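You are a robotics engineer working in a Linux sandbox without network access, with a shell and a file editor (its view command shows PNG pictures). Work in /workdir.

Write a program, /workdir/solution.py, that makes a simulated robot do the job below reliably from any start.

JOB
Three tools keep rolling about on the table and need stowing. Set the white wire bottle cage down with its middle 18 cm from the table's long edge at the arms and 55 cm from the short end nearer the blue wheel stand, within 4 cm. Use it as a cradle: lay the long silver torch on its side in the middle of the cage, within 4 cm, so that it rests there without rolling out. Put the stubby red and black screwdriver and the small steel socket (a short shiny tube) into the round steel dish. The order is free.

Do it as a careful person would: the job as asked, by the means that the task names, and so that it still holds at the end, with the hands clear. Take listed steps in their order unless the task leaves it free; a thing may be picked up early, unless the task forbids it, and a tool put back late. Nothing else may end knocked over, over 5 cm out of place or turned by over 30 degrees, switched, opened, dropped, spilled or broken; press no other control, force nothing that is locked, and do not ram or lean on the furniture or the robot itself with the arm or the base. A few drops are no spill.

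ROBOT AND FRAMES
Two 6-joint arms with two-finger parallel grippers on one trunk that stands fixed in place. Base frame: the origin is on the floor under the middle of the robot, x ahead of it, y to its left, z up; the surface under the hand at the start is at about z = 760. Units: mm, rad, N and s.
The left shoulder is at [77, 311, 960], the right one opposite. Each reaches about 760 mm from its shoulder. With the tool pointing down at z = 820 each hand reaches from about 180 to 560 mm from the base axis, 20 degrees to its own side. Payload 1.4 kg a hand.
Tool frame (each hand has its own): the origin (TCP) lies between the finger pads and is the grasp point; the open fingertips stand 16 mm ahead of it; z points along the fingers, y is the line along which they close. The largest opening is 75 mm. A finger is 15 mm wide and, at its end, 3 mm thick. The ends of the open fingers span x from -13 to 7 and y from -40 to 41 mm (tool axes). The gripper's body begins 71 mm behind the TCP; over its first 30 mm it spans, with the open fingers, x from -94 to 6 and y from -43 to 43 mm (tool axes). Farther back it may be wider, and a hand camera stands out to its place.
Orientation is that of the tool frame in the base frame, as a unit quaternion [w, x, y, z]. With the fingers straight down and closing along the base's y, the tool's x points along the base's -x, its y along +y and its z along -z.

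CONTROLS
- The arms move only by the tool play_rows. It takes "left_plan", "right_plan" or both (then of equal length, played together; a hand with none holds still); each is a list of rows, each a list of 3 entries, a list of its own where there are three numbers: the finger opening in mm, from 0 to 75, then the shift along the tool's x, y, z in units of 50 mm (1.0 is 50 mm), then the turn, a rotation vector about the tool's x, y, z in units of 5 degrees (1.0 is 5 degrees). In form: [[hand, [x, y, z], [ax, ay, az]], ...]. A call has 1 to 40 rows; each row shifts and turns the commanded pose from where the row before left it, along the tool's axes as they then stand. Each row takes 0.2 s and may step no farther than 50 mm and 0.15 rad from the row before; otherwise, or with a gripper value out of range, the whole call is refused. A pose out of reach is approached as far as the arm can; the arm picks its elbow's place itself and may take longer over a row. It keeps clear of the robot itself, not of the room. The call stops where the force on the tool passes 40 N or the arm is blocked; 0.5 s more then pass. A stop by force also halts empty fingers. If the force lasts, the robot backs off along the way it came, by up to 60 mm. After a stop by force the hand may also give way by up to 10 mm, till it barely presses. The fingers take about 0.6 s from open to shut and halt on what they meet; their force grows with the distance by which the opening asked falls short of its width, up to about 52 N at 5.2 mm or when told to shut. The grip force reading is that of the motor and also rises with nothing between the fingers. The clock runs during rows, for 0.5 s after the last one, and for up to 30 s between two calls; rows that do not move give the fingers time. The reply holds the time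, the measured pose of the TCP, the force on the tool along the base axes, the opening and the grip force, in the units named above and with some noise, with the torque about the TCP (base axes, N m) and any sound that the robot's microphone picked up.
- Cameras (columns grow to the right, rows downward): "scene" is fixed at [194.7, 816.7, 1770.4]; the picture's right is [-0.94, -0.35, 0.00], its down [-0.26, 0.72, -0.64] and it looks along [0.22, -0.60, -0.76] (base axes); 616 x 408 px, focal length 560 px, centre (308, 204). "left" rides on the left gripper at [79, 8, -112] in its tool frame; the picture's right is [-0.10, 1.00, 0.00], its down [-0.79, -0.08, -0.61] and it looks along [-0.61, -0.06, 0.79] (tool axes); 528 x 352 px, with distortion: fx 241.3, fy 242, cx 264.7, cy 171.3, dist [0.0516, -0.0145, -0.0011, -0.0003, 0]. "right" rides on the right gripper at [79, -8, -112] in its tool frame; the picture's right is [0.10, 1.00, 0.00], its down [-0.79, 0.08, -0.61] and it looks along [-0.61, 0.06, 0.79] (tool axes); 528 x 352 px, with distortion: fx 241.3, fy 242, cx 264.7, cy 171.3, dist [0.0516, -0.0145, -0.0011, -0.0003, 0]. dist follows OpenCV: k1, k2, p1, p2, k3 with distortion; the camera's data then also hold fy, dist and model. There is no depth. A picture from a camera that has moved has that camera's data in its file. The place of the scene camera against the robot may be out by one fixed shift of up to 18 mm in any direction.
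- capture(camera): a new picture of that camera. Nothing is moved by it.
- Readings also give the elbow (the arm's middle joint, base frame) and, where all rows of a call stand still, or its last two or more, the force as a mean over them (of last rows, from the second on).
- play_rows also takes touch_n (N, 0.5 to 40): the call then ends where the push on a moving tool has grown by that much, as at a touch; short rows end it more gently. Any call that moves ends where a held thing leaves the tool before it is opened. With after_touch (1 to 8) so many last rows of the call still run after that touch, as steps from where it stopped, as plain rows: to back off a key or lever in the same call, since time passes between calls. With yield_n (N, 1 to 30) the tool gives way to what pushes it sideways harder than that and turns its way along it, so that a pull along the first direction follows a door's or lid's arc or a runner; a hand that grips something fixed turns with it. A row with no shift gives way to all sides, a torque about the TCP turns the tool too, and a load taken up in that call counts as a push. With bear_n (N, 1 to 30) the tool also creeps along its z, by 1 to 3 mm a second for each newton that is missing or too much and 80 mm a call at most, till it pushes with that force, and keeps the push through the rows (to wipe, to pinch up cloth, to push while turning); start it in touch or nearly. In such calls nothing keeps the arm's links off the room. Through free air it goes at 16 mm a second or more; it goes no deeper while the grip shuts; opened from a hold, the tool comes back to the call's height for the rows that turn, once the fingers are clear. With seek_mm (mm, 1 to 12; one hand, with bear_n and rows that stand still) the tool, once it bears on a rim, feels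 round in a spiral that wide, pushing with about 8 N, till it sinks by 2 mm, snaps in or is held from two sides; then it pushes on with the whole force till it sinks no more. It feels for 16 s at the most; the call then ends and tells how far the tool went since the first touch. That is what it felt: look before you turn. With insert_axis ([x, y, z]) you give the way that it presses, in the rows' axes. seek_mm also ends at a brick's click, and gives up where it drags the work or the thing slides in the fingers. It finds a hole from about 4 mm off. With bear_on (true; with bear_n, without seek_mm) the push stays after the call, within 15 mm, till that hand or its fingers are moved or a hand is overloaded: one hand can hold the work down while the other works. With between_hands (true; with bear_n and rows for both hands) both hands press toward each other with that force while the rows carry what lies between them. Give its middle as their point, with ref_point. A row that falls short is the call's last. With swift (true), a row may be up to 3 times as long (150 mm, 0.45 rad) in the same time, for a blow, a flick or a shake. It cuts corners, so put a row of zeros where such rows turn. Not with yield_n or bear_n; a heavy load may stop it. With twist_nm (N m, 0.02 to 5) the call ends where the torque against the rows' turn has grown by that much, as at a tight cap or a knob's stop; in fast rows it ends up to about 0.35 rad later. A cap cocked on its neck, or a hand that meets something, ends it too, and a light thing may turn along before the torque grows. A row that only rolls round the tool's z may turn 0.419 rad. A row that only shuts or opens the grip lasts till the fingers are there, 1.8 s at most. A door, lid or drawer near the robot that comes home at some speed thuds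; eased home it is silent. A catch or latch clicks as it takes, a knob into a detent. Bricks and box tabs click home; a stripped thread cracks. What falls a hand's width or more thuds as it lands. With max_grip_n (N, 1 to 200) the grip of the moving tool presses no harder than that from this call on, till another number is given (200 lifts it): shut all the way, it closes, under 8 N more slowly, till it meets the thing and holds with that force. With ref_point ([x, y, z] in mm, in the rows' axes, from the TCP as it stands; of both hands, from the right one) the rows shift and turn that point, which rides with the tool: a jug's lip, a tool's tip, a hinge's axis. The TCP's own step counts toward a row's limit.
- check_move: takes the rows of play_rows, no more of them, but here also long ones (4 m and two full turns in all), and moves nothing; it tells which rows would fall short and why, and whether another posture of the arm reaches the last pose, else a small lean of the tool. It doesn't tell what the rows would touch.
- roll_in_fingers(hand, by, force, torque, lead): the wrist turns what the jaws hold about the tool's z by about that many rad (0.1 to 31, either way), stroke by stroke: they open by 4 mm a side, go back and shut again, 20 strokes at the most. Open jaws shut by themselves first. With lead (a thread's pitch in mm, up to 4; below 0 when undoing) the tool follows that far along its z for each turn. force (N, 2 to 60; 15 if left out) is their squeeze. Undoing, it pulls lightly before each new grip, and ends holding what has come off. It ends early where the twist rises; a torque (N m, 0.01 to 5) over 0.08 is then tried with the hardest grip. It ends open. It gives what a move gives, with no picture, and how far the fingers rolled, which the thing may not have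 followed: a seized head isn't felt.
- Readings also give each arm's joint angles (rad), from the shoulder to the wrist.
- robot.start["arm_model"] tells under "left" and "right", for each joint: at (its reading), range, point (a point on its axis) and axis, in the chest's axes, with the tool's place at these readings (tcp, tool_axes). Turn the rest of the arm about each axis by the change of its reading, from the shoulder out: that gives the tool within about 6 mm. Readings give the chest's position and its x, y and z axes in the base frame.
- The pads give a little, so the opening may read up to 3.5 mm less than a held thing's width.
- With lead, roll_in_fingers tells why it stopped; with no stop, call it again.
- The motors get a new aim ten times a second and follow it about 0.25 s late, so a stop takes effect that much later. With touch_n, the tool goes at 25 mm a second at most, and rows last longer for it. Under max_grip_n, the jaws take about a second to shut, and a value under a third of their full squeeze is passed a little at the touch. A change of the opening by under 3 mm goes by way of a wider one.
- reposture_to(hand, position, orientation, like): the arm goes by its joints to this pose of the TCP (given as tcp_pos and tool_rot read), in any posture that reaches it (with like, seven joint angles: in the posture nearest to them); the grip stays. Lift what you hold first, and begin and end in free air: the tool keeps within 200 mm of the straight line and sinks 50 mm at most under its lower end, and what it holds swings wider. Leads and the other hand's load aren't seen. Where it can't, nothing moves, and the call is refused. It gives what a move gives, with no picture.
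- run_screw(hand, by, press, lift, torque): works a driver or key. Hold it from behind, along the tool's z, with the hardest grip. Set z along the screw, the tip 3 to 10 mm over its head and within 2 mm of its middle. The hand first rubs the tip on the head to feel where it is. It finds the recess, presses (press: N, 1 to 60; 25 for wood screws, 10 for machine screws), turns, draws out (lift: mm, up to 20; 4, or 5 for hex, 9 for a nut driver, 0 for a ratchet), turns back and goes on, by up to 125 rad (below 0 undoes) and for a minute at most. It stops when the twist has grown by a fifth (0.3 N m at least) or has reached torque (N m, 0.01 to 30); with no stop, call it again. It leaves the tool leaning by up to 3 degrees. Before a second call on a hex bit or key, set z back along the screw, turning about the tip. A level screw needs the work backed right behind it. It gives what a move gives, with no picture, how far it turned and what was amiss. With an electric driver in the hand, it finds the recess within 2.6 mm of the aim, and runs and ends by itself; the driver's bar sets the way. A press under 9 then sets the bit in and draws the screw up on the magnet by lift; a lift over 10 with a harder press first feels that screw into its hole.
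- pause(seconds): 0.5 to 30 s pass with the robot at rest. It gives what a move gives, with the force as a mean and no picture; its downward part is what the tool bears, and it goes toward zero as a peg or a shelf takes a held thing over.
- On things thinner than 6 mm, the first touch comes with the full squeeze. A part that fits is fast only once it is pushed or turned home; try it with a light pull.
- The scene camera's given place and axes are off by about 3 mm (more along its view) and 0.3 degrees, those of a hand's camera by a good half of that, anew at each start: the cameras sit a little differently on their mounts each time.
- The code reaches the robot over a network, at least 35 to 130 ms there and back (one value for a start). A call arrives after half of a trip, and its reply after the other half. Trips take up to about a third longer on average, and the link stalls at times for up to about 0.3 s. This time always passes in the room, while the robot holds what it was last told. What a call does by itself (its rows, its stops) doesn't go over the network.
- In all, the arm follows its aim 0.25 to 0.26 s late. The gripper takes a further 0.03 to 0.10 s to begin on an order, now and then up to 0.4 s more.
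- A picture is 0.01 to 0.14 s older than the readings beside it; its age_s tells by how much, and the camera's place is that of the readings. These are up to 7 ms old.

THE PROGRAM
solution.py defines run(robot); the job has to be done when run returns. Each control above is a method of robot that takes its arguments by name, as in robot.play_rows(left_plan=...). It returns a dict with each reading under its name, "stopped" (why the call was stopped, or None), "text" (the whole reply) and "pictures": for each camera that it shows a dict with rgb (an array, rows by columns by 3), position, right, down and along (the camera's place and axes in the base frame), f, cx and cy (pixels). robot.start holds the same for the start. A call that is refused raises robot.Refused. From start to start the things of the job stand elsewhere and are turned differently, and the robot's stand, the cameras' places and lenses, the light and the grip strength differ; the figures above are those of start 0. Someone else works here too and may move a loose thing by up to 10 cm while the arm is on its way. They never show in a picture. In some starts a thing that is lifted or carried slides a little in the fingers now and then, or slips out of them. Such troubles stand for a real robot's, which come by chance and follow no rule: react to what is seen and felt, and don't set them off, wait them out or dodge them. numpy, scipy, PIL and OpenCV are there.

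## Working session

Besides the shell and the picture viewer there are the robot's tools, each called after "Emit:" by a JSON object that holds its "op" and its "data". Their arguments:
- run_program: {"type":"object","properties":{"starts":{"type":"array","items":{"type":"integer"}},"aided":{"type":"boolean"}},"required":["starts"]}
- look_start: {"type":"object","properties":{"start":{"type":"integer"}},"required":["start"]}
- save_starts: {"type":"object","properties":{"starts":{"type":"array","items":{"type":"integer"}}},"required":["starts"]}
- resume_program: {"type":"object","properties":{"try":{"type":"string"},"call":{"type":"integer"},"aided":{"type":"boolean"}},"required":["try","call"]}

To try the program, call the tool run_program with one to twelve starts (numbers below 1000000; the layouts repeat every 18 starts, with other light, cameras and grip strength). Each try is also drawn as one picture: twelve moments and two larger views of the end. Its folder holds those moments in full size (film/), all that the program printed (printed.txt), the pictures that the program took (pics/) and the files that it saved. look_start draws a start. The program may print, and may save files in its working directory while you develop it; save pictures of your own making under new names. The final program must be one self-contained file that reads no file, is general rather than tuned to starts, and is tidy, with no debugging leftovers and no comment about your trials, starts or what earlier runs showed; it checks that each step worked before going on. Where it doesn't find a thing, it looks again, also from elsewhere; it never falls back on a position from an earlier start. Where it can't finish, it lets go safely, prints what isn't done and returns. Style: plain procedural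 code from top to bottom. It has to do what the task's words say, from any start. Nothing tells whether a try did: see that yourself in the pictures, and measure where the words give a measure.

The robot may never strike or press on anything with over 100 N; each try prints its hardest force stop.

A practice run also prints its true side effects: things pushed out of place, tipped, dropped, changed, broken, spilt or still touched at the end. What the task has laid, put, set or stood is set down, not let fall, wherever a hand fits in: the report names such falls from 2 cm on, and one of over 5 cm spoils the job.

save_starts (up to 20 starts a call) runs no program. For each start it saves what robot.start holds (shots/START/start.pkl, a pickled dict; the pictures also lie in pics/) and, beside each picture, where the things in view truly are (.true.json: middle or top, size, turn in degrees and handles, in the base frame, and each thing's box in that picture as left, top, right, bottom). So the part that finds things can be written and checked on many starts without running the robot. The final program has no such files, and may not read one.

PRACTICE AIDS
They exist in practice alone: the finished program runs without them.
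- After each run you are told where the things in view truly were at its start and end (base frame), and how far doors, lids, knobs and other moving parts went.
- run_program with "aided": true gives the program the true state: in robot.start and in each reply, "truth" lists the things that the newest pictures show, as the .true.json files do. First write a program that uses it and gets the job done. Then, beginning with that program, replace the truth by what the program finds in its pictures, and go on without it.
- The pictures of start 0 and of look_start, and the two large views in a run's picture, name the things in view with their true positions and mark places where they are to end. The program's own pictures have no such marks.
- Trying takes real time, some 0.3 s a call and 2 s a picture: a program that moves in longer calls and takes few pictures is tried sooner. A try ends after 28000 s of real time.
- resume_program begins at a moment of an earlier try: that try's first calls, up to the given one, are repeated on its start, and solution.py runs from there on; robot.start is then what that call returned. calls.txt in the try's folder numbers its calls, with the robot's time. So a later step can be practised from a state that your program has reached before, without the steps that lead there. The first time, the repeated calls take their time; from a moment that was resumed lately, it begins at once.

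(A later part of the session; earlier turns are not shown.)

```bash
cd /workdir && cat src/i_see.py src/f_shapes.py
```

```text
# ---------------------------------------------------------------- what a picture shows

def local_mean(image, weight, sigma):
    """Weighted mean round each pixel; where the weight is wanting it tends to the mean of the whole."""
    def spread(layer):
        small = blur(cv2.resize(layer, None, fx=0.25, fy=0.25, interpolation=cv2.INTER_AREA), sigma / 4)
        return cv2.resize(small + 0.05 * small.mean(), layer.shape[::-1])
    return spread(image * weight) / (spread(weight) + 1e-9)


def mean_by_level(image, weight, level):
    """Weighted mean over the pixels of like brightness, since overexposed wood loses its colour."""
    sums, counts = [blur(np.bincount(level.ravel(), w.ravel(), 256), 2).ravel() for w in (image * weight, weight)]
    return ((sums + 3 * sums.sum() / counts.sum()) / (counts + 3))[level].astype(np.float32)


def add_cues(view):
    """How grey, red and black each pixel is against the wood round it, and the direction of edges."""
    smooth = blur(view["rgb"].astype(np.float32), 0.7)
    colour, level = np.log(smooth + 15), smooth.mean(2).astype(int)
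    light, warm, red = colour.mean(2), colour[..., 0] - colour[..., 2], colour[..., 0] - colour[..., 1]
    rows, columns = view["shape"]
    spots = on_table(view["pose"], rays(view, np.mgrid[0:columns:4, 0:rows:4].T))
    table = (inside_table(spots) > 3) & (np.linalg.norm(spots - view["pose"][0][:2], axis=1) < 1500)
    table = view["free"] * cv2.resize(table.reshape(-1, (columns + 3) // 4).astype(np.float32), (columns, rows)) + 1e-6
    wood = table * (light > np.percentile(light[table > table.max() / 2], 80) - 0.7)
    cool = np.median(warm[wood > wood.max() / 2]) - warm
    wood *= np.exp(-(cool / 0.05) ** 2 * (smooth[..., 0] < 252))
    for _ in range(2):
        cool = mean_by_level(warm, wood, level) - warm
        cool -= local_mean(cool, wood, 40)
        dark = local_mean(light, wood, 30) - light
        wood = table * np.exp(-(cool / 0.04) ** 2 - (dark / 0.35) ** 2)
    grey = np.maximum(cool / 0.12, (-dark - 0.06) / 0.1 * (smooth.min(2) > 240))
    black = (dark - 0.4) / 0.6
    red = (red - local_mean(red, wood, 60) - 0.15) / 0.3 * (colour[..., 1] - colour[..., 2] < 0.35)
    both = np.dstack([light, 2.5 * warm])
    gx, gy = cv2.Scharr(both, -1, 1, 0) / 32, cv2.Scharr(both, -1, 0, 1) / 32
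    xx, xy, yy = [blur(layer.sum(2), 0.6) for layer in (gx * gx, gx * gy, gy * gy)]
    strength = xx + yy + 6 * local_mean(np.minimum(xx + yy, 0.03 ** 2), wood, 30) + 0.01 ** 2
    view["edge"] = np.dstack([xx - yy, 2 * xy]) / strength[..., None]
    view["paint"] = np.dstack([grey, black, red, blur((xx + yy) / strength, 1.0)]).clip(0, 1).astype(np.float32)


# ---------------------------------------------------------------- how the things look
#
# A look is a table of probes. Each has a point, a direction, an offset across that direction as the
# camera sees it, two normals of which one must face the camera, and weights for an edge running in
# that direction and for grey, black, red and edges of any kind.

EDGE, GREY, BLACK, RED, BUSY = np.eye(5)


def probes(points, directions, weights, offset=0.0, normals=(0 * Z, 0 * Z)):
    count = len(points)
    columns = [points, directions, np.reshape(offset, (-1, 1)), *normals, np.array(weights) / count]
    return np.hstack([np.broadcast_to(column, (count, np.shape(column)[-1])) for column in columns])


def band(name, start, end, weights, across, beyond=0.0):
    """Probes on both sides of a stretch of a round thing, at a share of its radius."""
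    along = np.linspace(start, end, int((end - start) / 7) + 2)
    radius = np.interp(along, *PROFILE[name].T) * across + beyond
    return probes(np.outer(np.tile(along, 2), X), X, weights, np.r_[radius, -radius])


def coat(name, start, end, weights):
    """Probes on the side of a stretch of a round thing that faces the camera."""
    along, out = np.linspace(start, end, int((end - start) / 8) + 2), np.roll(circle(1.0, 8), 1, axis=1)
    points = np.vstack([x * X + 0.8 * np.interp(x, *PROFILE[name].T) * out for x in along])
    return probes(points, X, 2 * weights, 0.0, (np.tile(out, (len(along), 1)),) * 2)


def ring(along, radius, weights, slope=0.0, count=16):
    """Probes round a round thing; slope tells how far the surface beside them faces an end, from -1 to 1."""
    out = np.roll(circle(1.0, count), 1, axis=1)
    return probes(along * X + radius * out, np.cross(X, out), weights, 0.0, (out, slope * X + (1 - abs(slope)) * out))


def cage_look():
    points, directions = cage_wires(7.0)
    high = np.interp(points[:, 2], [6, 20], [0.4, 1.2])[:, None]
    beside = -0.4 * GREY - 0.35 * (EDGE + BLACK)
    return [probes(points, directions, high * weights, offset) for weights, offset in (
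        (GREY - 0.5 * BLACK, 0.0), (0.6 * EDGE, WIRE), (0.6 * EDGE, -WIRE), (beside, 7.5), (beside, -7.5))]


def dish_look():
    out = circle(1.0, 48)
    inner_wall = (DISH_RIM_RADIUS - DISH_FLOOR_RADIUS) * Z - (DISH_RIM - DISH_FLOOR) * out
    return [probes(DISH_RIM_RADIUS * out + DISH_RIM * Z, np.cross(Z, out), 1.3 * EDGE),
            probes(DISH_FLOOR_RADIUS * out + DISH_FLOOR * Z, np.cross(Z, out), 0.7 * EDGE, 0.0, (inner_wall,) * 2)]


def torch_look():
    switch = np.array([[x, y, 15.0] for x in (4, 7.5, 11) for y in (3, 6)])
    switch_ends = np.array([[x, y, 15.0] for x in (-1, 17) for y in (2, 4.5, 7)])
    return [band("torch", -78, 22, 0.85 * EDGE, 1.0), band("torch", 28, 79, 0.1 * EDGE, 1.0),
            ring(-81, 14.0, 0.3 * EDGE, -1), ring(81.5, 21.5, 0.85 * EDGE, 1), probes(switch, X, 0.2 * BLACK),
            probes(switch_ends, Y, 0.2 * EDGE), *[ring(x, 22.0, 0.07 * EDGE) for x in (53, 59, 65.5)],
            band("torch", 30, 76, 0.4 * GREY - 0.1 * BLACK, 0.3), band("torch", 42, 76, -0.15 * GREY - 0.25 * BLACK, 0.8),
            band("torch", -74, -10, 0.25 * GREY - 0.1 * EDGE, 0.3), band("torch", -74, -10, -0.2 * BLACK, 0.7),
            band("torch", -74, 78, -0.75 * GREY, 1.0, 4.0)]


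def screwdriver_look():
    return [band("screwdriver", -36, 4, 0.45 * EDGE, 1.0), band("screwdriver", 12, 44, 0.3 * EDGE, 1.0),
            ring(-37, 17.0, 0.85 * EDGE), ring(-5, 12.5, 0.45 * EDGE), ring(6.5, 12.0, 0.45 * EDGE, 1),
            ring(-44, 9.0, 0.2 * RED, -0.6), coat("screwdriver", -43, -39, 0.35 * RED),
            coat("screwdriver", -2, 4, 0.55 * RED), coat("screwdriver", -31, -12, 0.25 * BLACK - 0.55 * RED),
            band("screwdriver", 14, 30, 0.15 * BUSY, 0.0)]


def lying_socket_look():
    return [band("socket", -11, 11, 0.4 * EDGE, 1.0), ring(14, 9.0, 0.45 * EDGE, 1), ring(-14, 9.0, 0.45 * EDGE, -1),
            band("socket", -10, 10, 0.35 * GREY - 0.55 * BLACK + 0.2 * BUSY, 0.3),
            band("socket", -10, 10, -0.4 * GREY - 0.35 * BLACK, 0.7), band("socket", -16, 16, -0.35 * BUSY, 1.0, 16.0),
            probes(np.array([[x, y, 0] for x in (-24, 24) for y in (-8, 0, 8)]), Y, -0.2 * GREY)]


def socket_look():
    out = np.roll(circle(1.0, 16), 1, axis=1)
    return [ring(14, 9.0, 0.35 * EDGE, 1, 20), ring(14, 6.8, 0.35 * EDGE, 1, 20), ring(-14, 9.0, 0.8 * EDGE, -1),
            band("socket", -11, 11, 0.4 * EDGE, 1.0), band("socket", 13, 14, 0.1 * GREY + 0.15 * BLACK, 0.5),
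            band("socket", -10, -3, 0.1 * GREY - 0.3 * BLACK, 0.4), probes(17 * out + 10 * X, np.cross(X, out), -0.2 * BUSY)]


LOOKS = {name: np.vstack(parts).astype(np.float32) for name, parts in (
    ("dish", dish_look()), ("screwdriver", screwdriver_look()), ("torch", torch_look()),
    ("cage", cage_look()), ("socket", socket_look()), ("lying socket", lying_socket_look()))}


def kind_of(name, pose):
    return "lying socket" if name == "socket" and not stands_upright(pose) else name


def read_probes(view, look, places, turns):
    """For many poses, each probe's value, how fully it faces the camera and how much of that is unhidden."""
    eye = np.einsum("nj,njk->nk", view["pose"][0] - places, turns).astype(np.float32)
    to_camera = (turns.transpose(0, 2, 1) @ view["pose"][1]).astype(np.float32)
    sight = look[:, 0:3] - eye[:, None]
    across = np.cross(look[:, 3:6], sight)
    length, distance = [np.sqrt(np.einsum("nmk,nmk->nm", v, v)) + 1e-6 for v in (across, sight)]
    across /= length[..., None]
    pixels = pixels_of(view, (sight + look[:, 6:7] * across) @ to_camera)
    nx, ny = np.moveaxis(across @ to_camera[..., :2], -1, 0)
    cosine, sine = np.moveaxis(sample(view["edge"], pixels), -1, 0)
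    edge = (cosine * (nx * nx - ny * ny) + 2 * sine * nx * ny) / (nx * nx + ny * ny + 1e-6)
    value = edge * look[:, 13] + np.einsum("nmk,mk->nm", sample(view["paint"], pixels), look[:, 14:])
    facing = np.minimum(*[np.einsum("nmk,mk->nm", sight, look[:, k:k + 3]) for k in (7, 10)]) <= 0
    facing = facing * np.clip(2.5 * length / distance - 0.6, 0.02, 1)
    return value, facing, facing * sample(view["free"], pixels)


def fit(view, look, places, turns):
    """For many poses, how well a look fits the picture (about 1 at best), and what share of it is in view."""
    value, facing, seen = read_probes(view, look, places, turns)
    weight = look[:, 13:].clip(0).sum(1)
    share = seen @ weight / (facing @ weight)
    return (value * seen).sum(1) / (facing @ weight) / (0.75 * share + 0.25), share


def moved(pose, moves, pivot):
    """Poses shifted, and turned about a pivot, by rows of six numbers."""
    turns = Rotation.from_rotvec(moves[:, 3:]).as_matrix()
    return pivot + moves[:, :3] + turns @ (pose[0] - pivot), turns @ pose[1]


def joint_fit(views, name, places, turns):
    """The fit over several views, each counted by how much it shows, and the largest share in view."""
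    look = LOOKS[kind_of(name, (places[0], turns[0]))]
    fits, shares = np.array([fit(view, look, places, turns) for view in views]).transpose(1, 0, 2)
    weights = shares.mean(1) + 1e-6
    return weights @ fits / weights.sum(), shares.max(0)


def refine(views, name, pose, freedom, pivot, stiffness=0.0):
    """The best fitting pose nearby, as (fit, share in view, pose). The rows of freedom are the usual
    sizes of the ways in which the pose may differ; stiffness is the price of using them."""
    chance, size = np.random.default_rng(0), len(freedom)
    middle, spread = np.zeros(size), np.eye(size)
    for _ in range(3 + 2 * size):
        tried = middle + np.vstack([np.zeros(size), chance.normal(size=(20 * size, size))]) @ spread
        fits, shares = joint_fit(views, name, *moved(pose, tried @ freedom, pivot))
        best = np.argsort(stiffness * (tried ** 2).sum(1) - fits)[:4 * size]
        middle = tried[best[0]]
        spread = np.linalg.cholesky(0.7 * np.cov(tried[best].T) + 0.12 * spread.T @ spread).T
    places, turns = moved(pose, middle[None] @ freedom, pivot)
    return fits[best[0]], shares[best[0]], (places[0], turns[0])


def softened(view, sigma):
    return {**view, **{key: blur(view[key], sigma / 2 if view["camera"] == "scene" else sigma) for key in ("edge", "paint")}}


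def is_round(name, pose):
    return name == "dish" or name == "socket" and stands_upright(pose)


def sliding(name, pose, size):
    """The freedom of a thing that lies on something level."""
    return np.diag([size, size, 0, 0, 0, size / 50])[[0, 1] if is_round(name, pose) else [0, 1, 5]]


def search(view, name, spots, rest):
    """The best few fits of a thing at rest near any of these spots, as from refine."""
    rough, home = softened(view, 2.3), resting(name, 0, 0, 0, rest)
    places = np.c_[spots, home[0][2] + floor_at(name, spots)]
    if len(places):
        sight = view["pose"][0] - places
        places = places[(sample(cv2.dilate(view["free"], disc(10)), project(view, places)[None])[0] > 0.5)
                        & (sight[:, 2] > 0.4 * np.linalg.norm(sight, axis=1))]
    if len(places) == 0:
        return []
    look = LOOKS[kind_of(name, home)]
    look = look[::len(look) // 90 * 2 + 1]
    turns = [turn(Z, yaw) @ home[1] for yaw in np.radians([0] if is_round(name, home) else np.arange(0, 360, 12))]
    batches = np.array_split(places, len(places) // 1000 + 1)
    fits = np.array([np.concatenate([fit(rough, look, batch, np.broadcast_to(rot, (len(batch), 3, 3)))[0]
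                                     for batch in batches]) for rot in turns])
    found = []
    for _ in range(3 if rest else 5):
        k, at = np.unravel_index(fits.argmax(), fits.shape)
        found.append(refine([view], name, (places[at], turns[k]), sliding(name, home, 3.0), places[at]))
        alike = np.array([pose_gap((0, rot), (0, turns[k]))[1] < 0.5 for rot in turns])
        fits[np.ix_(alike, np.linalg.norm(places - places[at], axis=1) < 14)] = -1
    return found


# ---------------------------------------------------------------- the things
#
# The torch, the screwdriver and the socket have their own x along their axis, with the origin in
# the middle. The cage and the dish have theirs on the table under their middle, with z up.

THINGS = ("dish", "screwdriver", "torch", "cage", "socket")
HOLDER = {"screwdriver": "dish", "socket": "dish", "torch": "cage"}
WIRE = 2.5
CAGE_WING = np.array([[-36, 8.5, 4.5], [-53, 11.7, 6], [-59.5, 25.1, 14], [-60.6, 37.8, 34], [-51.4, 39.5, 47],
                      [-28, 37.9, 56], [5.5, 35.3, 62], [42, 33.2, 65.5], [58.5, 35.9, 62], [69.3, 39.3, 44.5],
                      [69.5, 31, 19.5], [60, 13, 6], [37.5, 8, 4], [1.5, 8.5, 3.5], [-29.5, 8, 3.5]])
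CAGE_TOE = np.array([[-45, 8, 5.5], [-60, 8, 6], [-68.5, 8, 9.5], [-73, 8.5, 23.5], [-71, 0, 42.5]])
# A straight wire rolls between the fingers, so the cage is held by a flat bend: its point, its normal and a cost.
CAGE_BENDS = [((-72, 0, 33), (1, 0, -0.07), 0.0),
              ((60, 37, 58), (-0.2, 1, 0.09), 0.8), ((60, -37, 58), (0.2, 1, -0.09), 0.8),
              ((-53, 39, 45), (0.22, 1, -0.27), 1.2), ((-53, -39, 45), (-0.22, 1, 0.27), 1.2)]
DISH_FLOOR, DISH_FLOOR_RADIUS, DISH_RIM, DISH_RIM_RADIUS = 14.0, 62.0, 42.0, 73.5
PROFILE = {"torch": np.array([[-82, 14.5], [24, 14.5], [41, 22], [82, 22]]),
           "screwdriver": np.array([[-46, 6], [-43, 13], [-37, 17], [-20, 16.5], [-5, 12.5], [6, 13], [7, 2.7], [47, 2.7]]),
           "socket": np.array([[-14, 9.0], [14, 9]])}
RESTS = {"cage": [(np.zeros(3), np.eye(3)), (4.2 * Z, turn(X, 0.545)), (4.2 * Z, turn(X, -0.545))],
         "dish": [(np.zeros(3), np.eye(3))],
         "torch": [(19.6 * Z, turn(Y, -0.061))],
         "screwdriver": [(13.6 * Z, turn(Y, 0.1))],
         "socket": [(14 * Z, turn(Y, -np.pi / 2)), (9 * Z, np.eye(3))]}


def bent_wire(knots, step):
    """Points and directions along a wire and along its mirror image in y."""
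    length = np.r_[0, np.cumsum(np.linalg.norm(np.diff(knots, axis=0), axis=1))]
    curve, at = CubicSpline(length, knots), np.linspace(0, length[-1], int(length[-1] / step))
    return [np.vstack([part, part * [1, -1, 1]]) for part in (curve(at), curve(at, 1))]


def cage_wires(step):
    return [np.vstack(parts) for parts in zip(bent_wire(CAGE_WING, step), bent_wire(CAGE_TOE, step))]


def circle(radius, count):
    angles = np.arange(count) * 2 * np.pi / count
    return radius * np.c_[np.cos(angles), np.sin(angles), np.zeros(count)]


def skin(name):
    """Points on a thing's surface; on the cage, along the middle of its wires."""
    if name == "cage":
        return cage_wires(4.0)[0]
    if name == "dish":
        wall = np.linspace([DISH_FLOOR_RADIUS, DISH_FLOOR], [DISH_RIM_RADIUS, DISH_RIM], 3)
        return np.vstack([circle(radius, 90) + height * Z for radius, height in wall])
    along, radius = PROFILE[name].T
    return np.vstack([np.roll(circle(np.interp(x, along, radius), 12), 1, axis=1) + x * X
                      for x in np.linspace(along[0], along[-1], int(np.ptp(along) / 6) + 1)])


SKIN = {name: skin(name) for name in RESTS}


def resting(name, x, y, yaw, rest=0, floor=0.0):
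    return shifted(compose(lying(x, y, yaw), RESTS[name][rest]), floor * Z)


def floor_at(name, places):
    """How far above the table a thing would rest at these places, be they in the cage or the dish."""
    holder = STATE["things"].get(HOLDER.get(name))
    if holder is None:
        return np.zeros(places.shape[:-1])
    radius, height = (42.0, 4.0) if name == "torch" else (DISH_FLOOR_RADIUS, DISH_FLOOR)
    return height * (np.linalg.norm(places[..., :2] - holder[0][:2], axis=-1) < radius)


def settled(name, pose):
    """The way of resting that is nearest to a pose."""
    rests = [resting(name, *pose[0][:2], heading(pose[1][:, 0]), rest, floor_at(name, pose[0]))
             for rest in range(len(RESTS[name]))]
    if name == "cage":
        return min(rests, key=lambda rest: abs(rest[1][2, 1] - pose[1][2, 1]))
    return min(rests, key=lambda rest: stands_upright(rest) != stands_upright(pose))


def stands_upright(pose):
    return abs(pose[1][2, 0]) > 0.7


def holds(name, pose):
    """Where a thing may be pinched: a point, the line along which the fingers close, how far ahead
    of the TCP the point is to lie, the width there, a cost for a poor hold, and how the thing turns
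    as the fingers shut. The light cage tilts till the pinched bend lies flat between them."""
    axis = pose[1][:, 0]
    if name == "cage":
        tilts = [(bend, angle) for bend in CAGE_BENDS for angle in (0.0, 0.25, 0.5) if bend[0][1] or not angle]
        tilts = [(*bend, angle, turn(axis, -angle * np.sign(bend[0][1]))) for bend, angle in tilts]
        return [(carry(pose, np.array(point)), side * tilt @ pose[1] @ unit(np.array(normal)), 0.0, 2 * WIRE,
                 cost + 2 * angle, tilt) for point, normal, cost, angle, tilt in tilts for side in (1, -1)]
    places = {"torch": [(66.0, 2.0, 44.0, 0.0), (66.0, 8.0, 44.0, 0.5), (75.0, 2.0, 44.0, 0.3), (-22.0, 6.0, 29.0, 1.0)],
              "screwdriver": [(-26.0, 5.0, 34.0, 0.0)],
              "socket": [(0.0, 7.0 if stands_upright(pose) else 10.0, 18.0, 0.0)]}[name]
    across = unit(np.cross(axis, X if stands_upright(pose) else Z))
    return [(pose[0] + at * axis, turn(axis, roll) @ across, *rest, np.eye(3))
            for at, *rest in places for roll in np.radians(np.arange(0, 360, 12))]
```

```bash
cd /workdir && cat src/k_jobs.py src/h_move.py
```

```text
# ---------------------------------------------------------------- the steps of the job

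MOST_TRIES = 5


def choose_pick(name, aside):
    """The best way to grasp a thing for its goal or, failing that or if asked to, for a spare place."""
    pose, picks, others = STATE["things"][name], pick_options(name), scenery(known_things(name))
    for spare in [True] if aside else [False, True]:
        goals = spare_goals(name, pose) if spare else goals_of(name, pose)
        move = best_move(picks, goals, others)
        if move:
            return {**move[1], "goals": goals, "spare": spare}
    raise Mishap(f"no way to move the {name}")


def confirm_pick(pick):
    """Look once more and fit the grasp to what is seen; tells whether it still holds good."""
    name, hand = pick["name"], pick["hand"]
    before = STATE["things"][name]
    if name not in observe(hand) and not behind_beam(hand, tool_pose(hand), before[0]):
        STATE["trust"][name] = 0.0
        return False
    pose = STATE["things"][name]
    tool = compose(pose, compose(inverse(before), pick["tool"]))
    if is_round(name, pose):
        tool = shifted(pick["tool"], pose[0] - before[0])
    shift, angle = pose_gap(tool, pick["tool"])
    if shift > 15 or angle > 0.2 or posture_cost(hand, tool, HOVER[name] / 2) == np.inf:
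        return False
    pick["tool"] = tool
    crowding, pick["opening"] = best_opening(pick, tool, pose, scenery(known_things(name)))
    return crowding < np.inf


def find_with_holder(name):
    for thing in (HOLDER.get(name, name), name):
        if not STATE["trust"].get(thing):
            find(thing)


def line_up(name, aside):
    """Bring a hand close before a thing, looking and planning anew till the plan fits what is seen."""
    for _ in range(4):
        find_with_holder(name)
        pick = choose_pick(name, aside)
        hand = pick["hand"]
        STATE["tried"].append({"hand": hand, "tool": pick["tool"]})
        park(other(hand))
        travel(hand, solve_joints(hand, backed_off(pick["tool"], STAND_OFF)))
        if confirm_pick(pick):
            STATE["opening"][hand] = pick["opening"]
            reach(hand, backed_off(pick["tool"], LAST_LOOK[name]))
            if confirm_pick(pick):
                return pick
            withdraw(hand)
    raise Mishap(f"could not line up with the {name}")


def holding(hand):
    return STATE["opening"][hand] == 0 and finger_gap(hand) > 1.2


def check_hold(pick):
    if not holding(pick["hand"]):
        raise Mishap(f"the {pick['name']} slipped out")


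def close_in(hand, tool):
    """Go slowly to a pose where something may be in the way; tells how far the tool stays short of it."""
    if glide(hand, tool, 7.0):
        return np.inf
    short = pose_gap(tool_pose(hand), tool)[0]
    return short if short > 14 else reach(hand, tool)


def take(pick):
    name, hand, tool = pick["name"], pick["hand"], pick["tool"]
    STATE["opening"][hand], STATE["trust"][name] = pick["opening"], 0.0
    reach(hand, backed_off(tool, LAST_LOOK[name] - 10))
    if close_in(hand, tool) > 4.5:
        raise Mishap(f"a finger met something on the way to the {name}")
    set_fingers(hand, pick["width"] + 5)
    set_fingers(hand, 0.0)
    if not holding(hand) or abs(finger_gap(hand) - pick["width"]) > 6:
        raise Mishap(f"the fingers did not close on the {name}")
    STATE["load"] = pick
    STATE["tried"].pop()
    del STATE["things"][name]
    others = cKDTree(scenery(STATE["things"]))
    for rise in HOVER[name] * np.array([0.5, 0.8, 1.1]):
        if load_gaps(name, compose(shifted(tool, rise * Z), pick["grip"]), others)[1] > 16:
            break
    glide(hand, shifted(tool, rise * Z), 10.0)
    check_hold(pick)
    observe(hand, "scene")


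def way_in(pick, tool, height):
    """The pose from which a thing is lowered; the torch's tail has to pass the cage's toe hook."""
    if pick["name"] == "torch" and not pick["spare"]:
        tool = shifted(tool, np.interp(height, [12, 26], [0, 12]) * STATE["things"]["cage"][1][:, 0])
    return shifted(tool, height * Z)


def choose_place(pick):
    """Where and how to set the held thing down: at its goal or, failing that, at a spare place."""
    pick["tool"] = tool_pose(pick["hand"])
    name, pose, others = pick["name"], compose(pick["tool"], pick["grip"]), scenery(STATE["things"])
    if pick["spare"] or name == "cage":
        tree = cKDTree(others)
        goals = [(cost, goal) for cost, goal in pick["goals"] if load_gaps(name, goal, tree)[1] > 5]
    else:
        goals = goals_of(name, pose)
    place = best_place(pick, goals, others)
    if not place:
        pick.update(spare=True, goals=spare_goals(name, pose))
        place = best_place(pick, pick["goals"], others)
    if not place:
        raise Mishap(f"no way to set the {name} down")
    return place[1:]


def see_holder(pick):
    """Make sure that the cage or the dish is seen where the held thing is to go."""
    hand, holder = pick["hand"], HOLDER.get(pick["name"])
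    if holder in observe(hand, "scene") or not holder or pick["spare"]:
        return
    shun = []
    for radius in (80, 130, 130):
        if holder in inspect(patch_of_table(STATE["things"][holder][0], radius), near=(hand, true_joints(hand)), shun=shun):
            return
        shun.append(STATE["views"][-1]["pose"][0])
    raise Mishap(f"the {holder} is not where it was")


def bring(pick):
    """Carry the held thing over its goal, looking there at the goal and at how the thing is held."""
    hand, seen_for = pick["hand"], None
    for _ in range(5):
        tool, opening = choose_place(pick)
        hover = way_in(pick, tool, HOVER[pick["name"]])
        if pose_gap(hover, tool_pose(hand))[0] > 25 or pose_gap(hover, tool_pose(hand))[1] > 0.3:
            travel(hand, solve_joints(hand, hover), pick)
        check_hold(pick)
        if seen_for and pose_gap(tool, seen_for)[0] < 25 and pose_gap(tool, seen_for)[1] < 0.3:
            return tool, opening
        see_holder(pick)
        seen_for = tool
    raise Mishap(f"could not line up with the goal of the {pick['name']}")


def set_down(pick, tool, opening):
    hand = pick["hand"]
    for height in (HOVER[pick["name"]], 26.0, 12.0) if pick["name"] == "torch" else (HOVER[pick["name"]], 18.0):
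        reach(hand, way_in(pick, tool, height), 12.0)
        check_hold(pick)
    if close_in(hand, shifted(tool, -1.5 * Z)) > 11:
        reach(hand, way_in(pick, tool, HOVER[pick["name"]]), 12.0)
        raise Mishap(f"the {pick['name']} met something on its way down")
    check_hold(pick)
    let_go(hand, opening)


def let_go(hand, opening):
    """Stop pressing, open the fingers and draw them back."""
    load = STATE["load"]
    send(hand, [read_joints(hand)], lead=0.3)
    if load:
        name, STATE["load"] = load["name"], None
        STATE["things"][name] = settled(name, compose(tool_pose(hand), load["grip"]))
        STATE["trust"].update({name: 0.0, HOLDER.get(name, name): 0.0})
    set_fingers(hand, opening)
    withdraw(hand)
    observe(hand)


def withdraw(hand):
    """Back the open fingers away from whatever is between them."""
    tool = tool_pose(hand)
    for distance, step in ((45.0, 10.0), (STAND_OFF, 20.0)):
        if joint_room(hand, solve_joints(hand, backed_off(tool, distance))) > 0:
            glide(hand, backed_off(tool, distance), step)
    set_fingers(hand, 75.0)


def stow(name, aside=False):
    pick = line_up(name, aside)
    take(pick)
    set_down(pick, *bring(pick))
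    find_with_holder(name)


def put_aside(load):
    """Set what is held down at a spare place or, failing that, lower it where it is."""
    hand = load["hand"]
    for _ in range(2):
        load.update(spare=True, goals=spare_goals(load["name"], compose(tool_pose(hand), load["grip"])))
        if not holding(hand) or attempt(lambda: set_down(load, *bring(load))):
            return
    if holding(hand):
        height = carry(compose(tool_pose(hand), load["grip"]), SKIN[load["name"]])[:, 2].min() - TABLE_Z
        attempt(lambda: glide(hand, shifted(tool_pose(hand), -height * Z), 7.0))


def recover():
    """After a mishap, set down what is still held and get the hands clear."""
    if STATE["load"]:
        put_aside(STATE["load"])
    for hand in SIDE:
        if STATE["opening"][hand] < 75 or tool_pose(hand)[0][2] < TABLE_Z + 70:
            attempt(lambda: let_go(hand, min(max(STATE["opening"][hand], finger_gap(hand) + 18), 75.0)))


def cage_miss():
    return np.linalg.norm(STATE["things"]["cage"][0][:2] - cage_goal())


def torch_in_cage():
    if "torch" not in STATE["things"] or "cage" not in STATE["things"]:
        return False
    place, rot = compose(inverse(STATE["things"]["cage"]), STATE["things"]["torch"])
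    return np.linalg.norm(place[:2]) < 37 and abs(place[1]) < 18 and abs(rot[0, 0]) > 0.92


def is_done(name):
    if not STATE["trust"].get(name):
        return False
    if name == "cage":
        return STATE["things"]["cage"][1][2, 2] > 0.97 and cage_miss() < (36 if torch_in_cage() else 27)
    if name == "torch":
        return is_done("cage") and torch_in_cage()
    return in_dish(STATE["things"][name][0])


def cage_suits_torch():
    """Whether laying the torch in now is no worse than turning the cage first."""
    move = torch_move(STATE["things"]["cage"], pick_options("torch"))
    cost = move[0] if move else 20.0
    return cost < SECOND_MOVE or cost < SECOND_MOVE + min([cost for cost, _ in cage_goals()] + [np.inf])


def advance(name, tries):
    """Take one step toward having a thing in its place."""
    find_with_holder(name)
    if is_done(name):
        return
    if name == "cage" and torch_in_cage():
        stow("torch", aside=True)
    elif name == "torch" and tries <= 3 and not cage_suits_torch():
        stow("cage")
    else:
        stow(name)


def begin(robot):
    STATE.update(robot=robot, reading=robot.start, views=[], links=[], mount={}, lens={}, things={}, trust={}, tried=[], load=None,
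                 errors={hand: ARM_USUAL for hand in SIDE}, offset={hand: np.zeros(6) for hand in SIDE},
                 opening={hand: 75.0 for hand in SIDE}, slack={hand: np.zeros(6) for hand in SIDE})
    TRUE_ROOT.update(READ_ROOT)
    STATE["aim"] = {hand: read_pose(hand) for hand in SIDE}
    scene = make_view("scene", robot.start["pictures"]["scene"])
    STATE["table"] = np.array([[BEAM[0, 0], 3000.0], [0.0, -1.0], [1.0, 0.0]])
    for corner, _ in find_corners(scene)[:1]:
        STATE["table"] = corner
    lay_grain(scene)
    STATE["views"].append(scene)
    adjust()
    for hand in SIDE:
        calibrate_with(make_view(hand, robot.start["pictures"][hand]))


def find_all():
    for name in THINGS:
        if not STATE["trust"].get(name):
            attempt(lambda: find(name))


def park_both():
    for hand in SIDE:
        attempt(lambda: park(hand))


def survey():
    park_both()
    observe("scene", everywhere=True)
    for from_end in (340, 560, 780, 980):
        attempt(lambda: inspect(patch_of_table(table_point(from_end, 130), 130), True, distances=(320.0, 400.0)))
    for corner, _ in find_corners(look("scene")) + find_corners(STATE["views"][0]):
        if np.linalg.norm(corner[0] - STATE["table"][0]) < 60:
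            STATE["table"] = corner
    find_all()


def look_over():
    """Take nothing for granted, and look at the dish and the cage with what is in them."""
    STATE["trust"].clear()
    for holder in ("dish", "cage"):
        if holder in STATE["things"]:
            inspect(patch_of_table(STATE["things"][holder][0], 85))


def pending(tries):
    return [name for name in tries
            if not is_done(name) and tries[name] < MOST_TRIES and (name != "torch" or is_done("cage"))]


def run(robot):
    begin(robot)
    STATE["table"] = find_table()
    if STATE["table"] is None:
        print("Not done: nothing is stowed, since no end of the table is seen.")
        return
    survey()
    tries = {"screwdriver": 0, "socket": 0, "cage": 0, "torch": 0}
    while pending(tries):
        while pending(tries):
            name = min(pending(tries), key=tries.get)
            tries[name] += 1
            if not attempt(lambda: advance(name, tries[name])):
                recover()
        attempt(look_over)
        find_all()
        park_both()
        observe("scene")
    for name in tries:
        if not is_done(name):
            print(f"Not done: the {name} is not seen in its place.")


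# ---------------------------------------------------------------- moving

FRICTION = np.array([0.004, 0.008, 0.006, 0.006, 0.003, 0.005])


class Mishap(Exception):
    """A step has not gone as planned."""


def attempt(step):
    """Do a step and tell whether it went as planned."""
    try:
        step()
    except Mishap as mishap:
        print(f"Trouble: {mishap}.")
        return False
    return True


def pose_gap(a, b):
    return np.linalg.norm(a[0] - b[0]), np.linalg.norm(rotvec(a[1].T @ b[1]))


def between(a, b, share):
    return a[0] + share * (b[0] - a[0]), a[1] @ turn(rotvec(a[1].T @ b[1]), share)


def capped(vector, length):
    return vector * min(1, length / (np.linalg.norm(vector) + 1e-9))


def within_range(hand, pose, q):
    """A pose to aim at, or the nearest that the joints allow; q is a posture close to it."""
    exact = solve_joints(hand, pose, READ_ROOT[hand])
    return forward(hand, np.clip(q if exact is None else exact, JOINT_LOW + 0.015, JOINT_HIGH - 0.015), READ_ROOT[hand])


def send(hand, path, lead=1.0):
    """Play rows through joint angles as the arm reads them; tells why the arm stopped, if it did.
    The soft arm trails its aim, so the aim keeps its present lead, within bounds, and a joint that
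    turns back is driven through its friction."""
    start, slack, aims = read_joints(hand), STATE["slack"][hand], [STATE["aim"][hand]]
    now = forward(hand, start, READ_ROOT[hand])
    most = lead * max(16.0, 0.035 * np.linalg.norm(now[0] - READ_ROOT[hand][0]))
    ahead = capped(aims[0][0] - now[0], most), turn(capped(rotvec(aims[0][1] @ now[1].T), 0.06 * lead), 1.0)
    taken = np.zeros(6)
    for before, q in zip([start] + list(path), path):
        taken = np.where(np.abs(q - before) > 0.002, np.sign(q - before) * FRICTION - slack, taken)
        pose = forward(hand, q + taken, READ_ROOT[hand])
        last, aim = aims[-1], within_range(hand, (pose[0] + ahead[0], ahead[1] @ pose[1]), q)
        count = int(np.max(np.divide(pose_gap(last, aim), [48, 0.145]))) + 1
        aims += [between(last, aim, k / count) for k in range(1, count + 1)]
    steps = [compose(inverse(a), b) for a, b in zip(aims, aims[1:])]
    rows = [[float(STATE["opening"][hand]), (shift / 50).tolist(), (np.degrees(rotvec(rot)) / 5).tolist()]
            for shift, rot in steps]
    for first in range(0, len(rows), 40):
        try:
            STATE["reading"] = STATE["robot"].play_rows(**{hand + "_plan": rows[first:first + 40]})
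        except STATE["robot"].Refused as refusal:
            raise Mishap(f"a move was refused: {refusal}")
        if STATE["reading"]["stopped"] or "out of reach" in STATE["reading"]["text"]:
            STATE["aim"][hand], STATE["slack"][hand] = read_pose(hand), np.zeros(6)
            return STATE["reading"]["stopped"] or "out of reach"
        STATE["aim"][hand] = aims[min(first + 40, len(rows))]
    STATE["slack"][hand] = np.clip(slack + taken + path[-1] - read_joints(hand), -FRICTION, FRICTION)
    return None


def glide(hand, tool, step=20.0):
    """Move the tool in a straight line."""
    start = tool_pose(hand)
    shift, angle = pose_gap(start, tool)
    count = int(max(shift / step, angle / 0.08)) + 1
    path = [solve_joints(hand, between(start, tool, k / count)) for k in range(1, count + 1)]
    if any(q is None for q in path):
        raise Mishap("a pose is out of reach")
    return send(hand, [as_read(hand, q) for q in path])


def reach(hand, tool, step=20.0):
    """Move straight to a pose and take up what friction leaves of the way; tells how far off the tool stays."""
    for _ in range(4):
        stop = glide(hand, tool, step)
        shift, angle = pose_gap(tool_pose(hand), tool)
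        if stop or (shift < 1.6 and angle < 0.016):
            break
    return shift


def set_fingers(hand, opening):
    if opening != STATE["opening"][hand]:
        STATE["opening"][hand] = opening
        send(hand, [read_joints(hand)] * 2)


def joint_path(hand, start, end, bow, step):
    """Joint angles from start to end, bowed out in the middle and eased at both ends."""
    count = 2
    while True:
        time = np.arange(count + 1) / count
        share = time - 0.5 * np.sin(2 * np.pi * time) / (2 * np.pi)
        path = start + np.outer(share, end - start) + np.outer(np.sin(np.pi * time), bow)
        poses = [forward(hand, q) for q in path]
        shift, angle = np.max([pose_gap(a, b) for a, b in zip(poses, poses[1:])], axis=0)
        excess = max(shift / step, angle / (step * 0.0033))
        if excess <= 1:
            return path
        count = int(count * excess) + 1


def route(hand, end, load):
    """A path to the joint angles that keeps clear of everything, or that comes no nearer than its ends."""
    start, rival = true_joints(hand), arm_tree(other(hand), true_joints(other(hand)))
    points = scenery(known_things(load and load["name"]))
    tree, opening = cKDTree(points), max(finger_gap(hand), STATE["opening"][hand])

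    def room(q):
        found = np.r_[gaps(hand, q, opening, points, rival), 100 * joint_room(hand, q)]
        return np.r_[found, load_gaps(load["name"], compose(forward(hand, q), load["grip"]), tree)] if load else found

    wanted = [20, 14, 15, 20, 3, 22, 14, 12] if load else [80, 25, 20, 30, 3]
    needed = np.minimum(wanted, np.minimum(room(start), room(end)) - 2)
    chance = np.random.default_rng(0)
    lifts = [np.array([0, -a, b * a, (1 - b) * a, 0, 0]) for a in (0, 0.05, 0.1, 0.16, 0.24, 0.35) for b in (0, 0.6, -0.6)]
    bows = lifts[2:] + [lifts[k % len(lifts)] + chance.normal(0, 0.05 + k / 400, 6) for k in range(200)]
    for bow in bows:
        path = joint_path(hand, start, end, bow, 26.0 if load else 36.0)
        if all((room(q) >= needed).all() for q in path[1:-1]):
            return path[1:]
    raise Mishap("no clear way")


def travel(hand, end, load=None):
    """Go through free air to the given joint angles."""
    if end is None:
        raise Mishap("a pose is out of reach")
    if not load:
        STATE["opening"][hand] = 75.0
    stop = send(hand, [as_read(hand, q) for q in route(hand, end, load)])
    if stop:
        raise Mishap(f"stopped on the way: {stop}")


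def park(hand):
    if np.abs(true_joints(hand) - PARKED).max() > 0.2:
        travel(hand, PARKED)


def vantage(points, near=None, shun=(), distances=(220.0, 280.0, 360.0)):
    """The hand and the joint angles for a good look at some points, from another side than the shunned
    places. With near, a hand and its joint angles, that hand looks from a like posture."""
    load, middle, options = STATE["load"], points.mean(0), []
    for hand in [near[0]] if near else SIDE:
        mount, like = STATE["mount"][hand], near[1] if near else true_joints(hand)
        eye = {**STATE["lens"][hand], "pose": mount}
        free = masked(eye, own_solids(finger_gap(hand) if load else 75.0) + load_solids((np.zeros(3), np.eye(3))))
        radial = heading(middle - READ_ROOT[hand][0])
        turns = [turn(Z, radial + swing) @ turn(Y, lean) @ DOWN
                 for swing in np.radians(np.arange(-100, 101, 20)) for lean in np.radians(np.arange(-40, 31, 10))]
        for rot in turns + [forward(hand, like)[1]]:
            for sight in ([0, -0.35, 1], [0, -0.15, 1], [-0.55, -0.35, 1], [0.55, -0.35, 1]):
                way = rot @ mount[1] @ unit(np.array(sight))
                for distance in distances:
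                    tool = middle - distance * way - rot @ mount[0], rot
                    q = solve_joints(hand, tool)
                    if joint_room(hand, q) > 0.12:
                        seen = np.mean(sample(free, project(eye, carry(inverse(tool), points))[None])
                                       * ~behind_beam(hand, tool, points))
                        alike = sum(max(way @ unit(middle - place) - 0.8, 0) for place in shun)
                        options.append((6 * (1 - seen) + 3 * (np.arccos(-way[2]) - 0.35) ** 2 + distance / 150
                                        + 0.4 * abs(sight[0]) + (0.7 if near else 0.2) * np.abs(q - like).max()
                                        + 15 * alike, hand, q))
    cloud = scenery(STATE["things"])
    for _, hand, q in sorted(options, key=lambda option: option[0]):
        if (gaps(hand, q, 75.0, cloud, PARKED_ARM[other(hand)]) > [60, 25, 20, 30]).all():
            if not load or (load_gaps(load["name"], compose(forward(hand, q), load["grip"]), cKDTree(cloud)) > 20).all():
                return hand, q
    raise Mishap("no place to look from")
```

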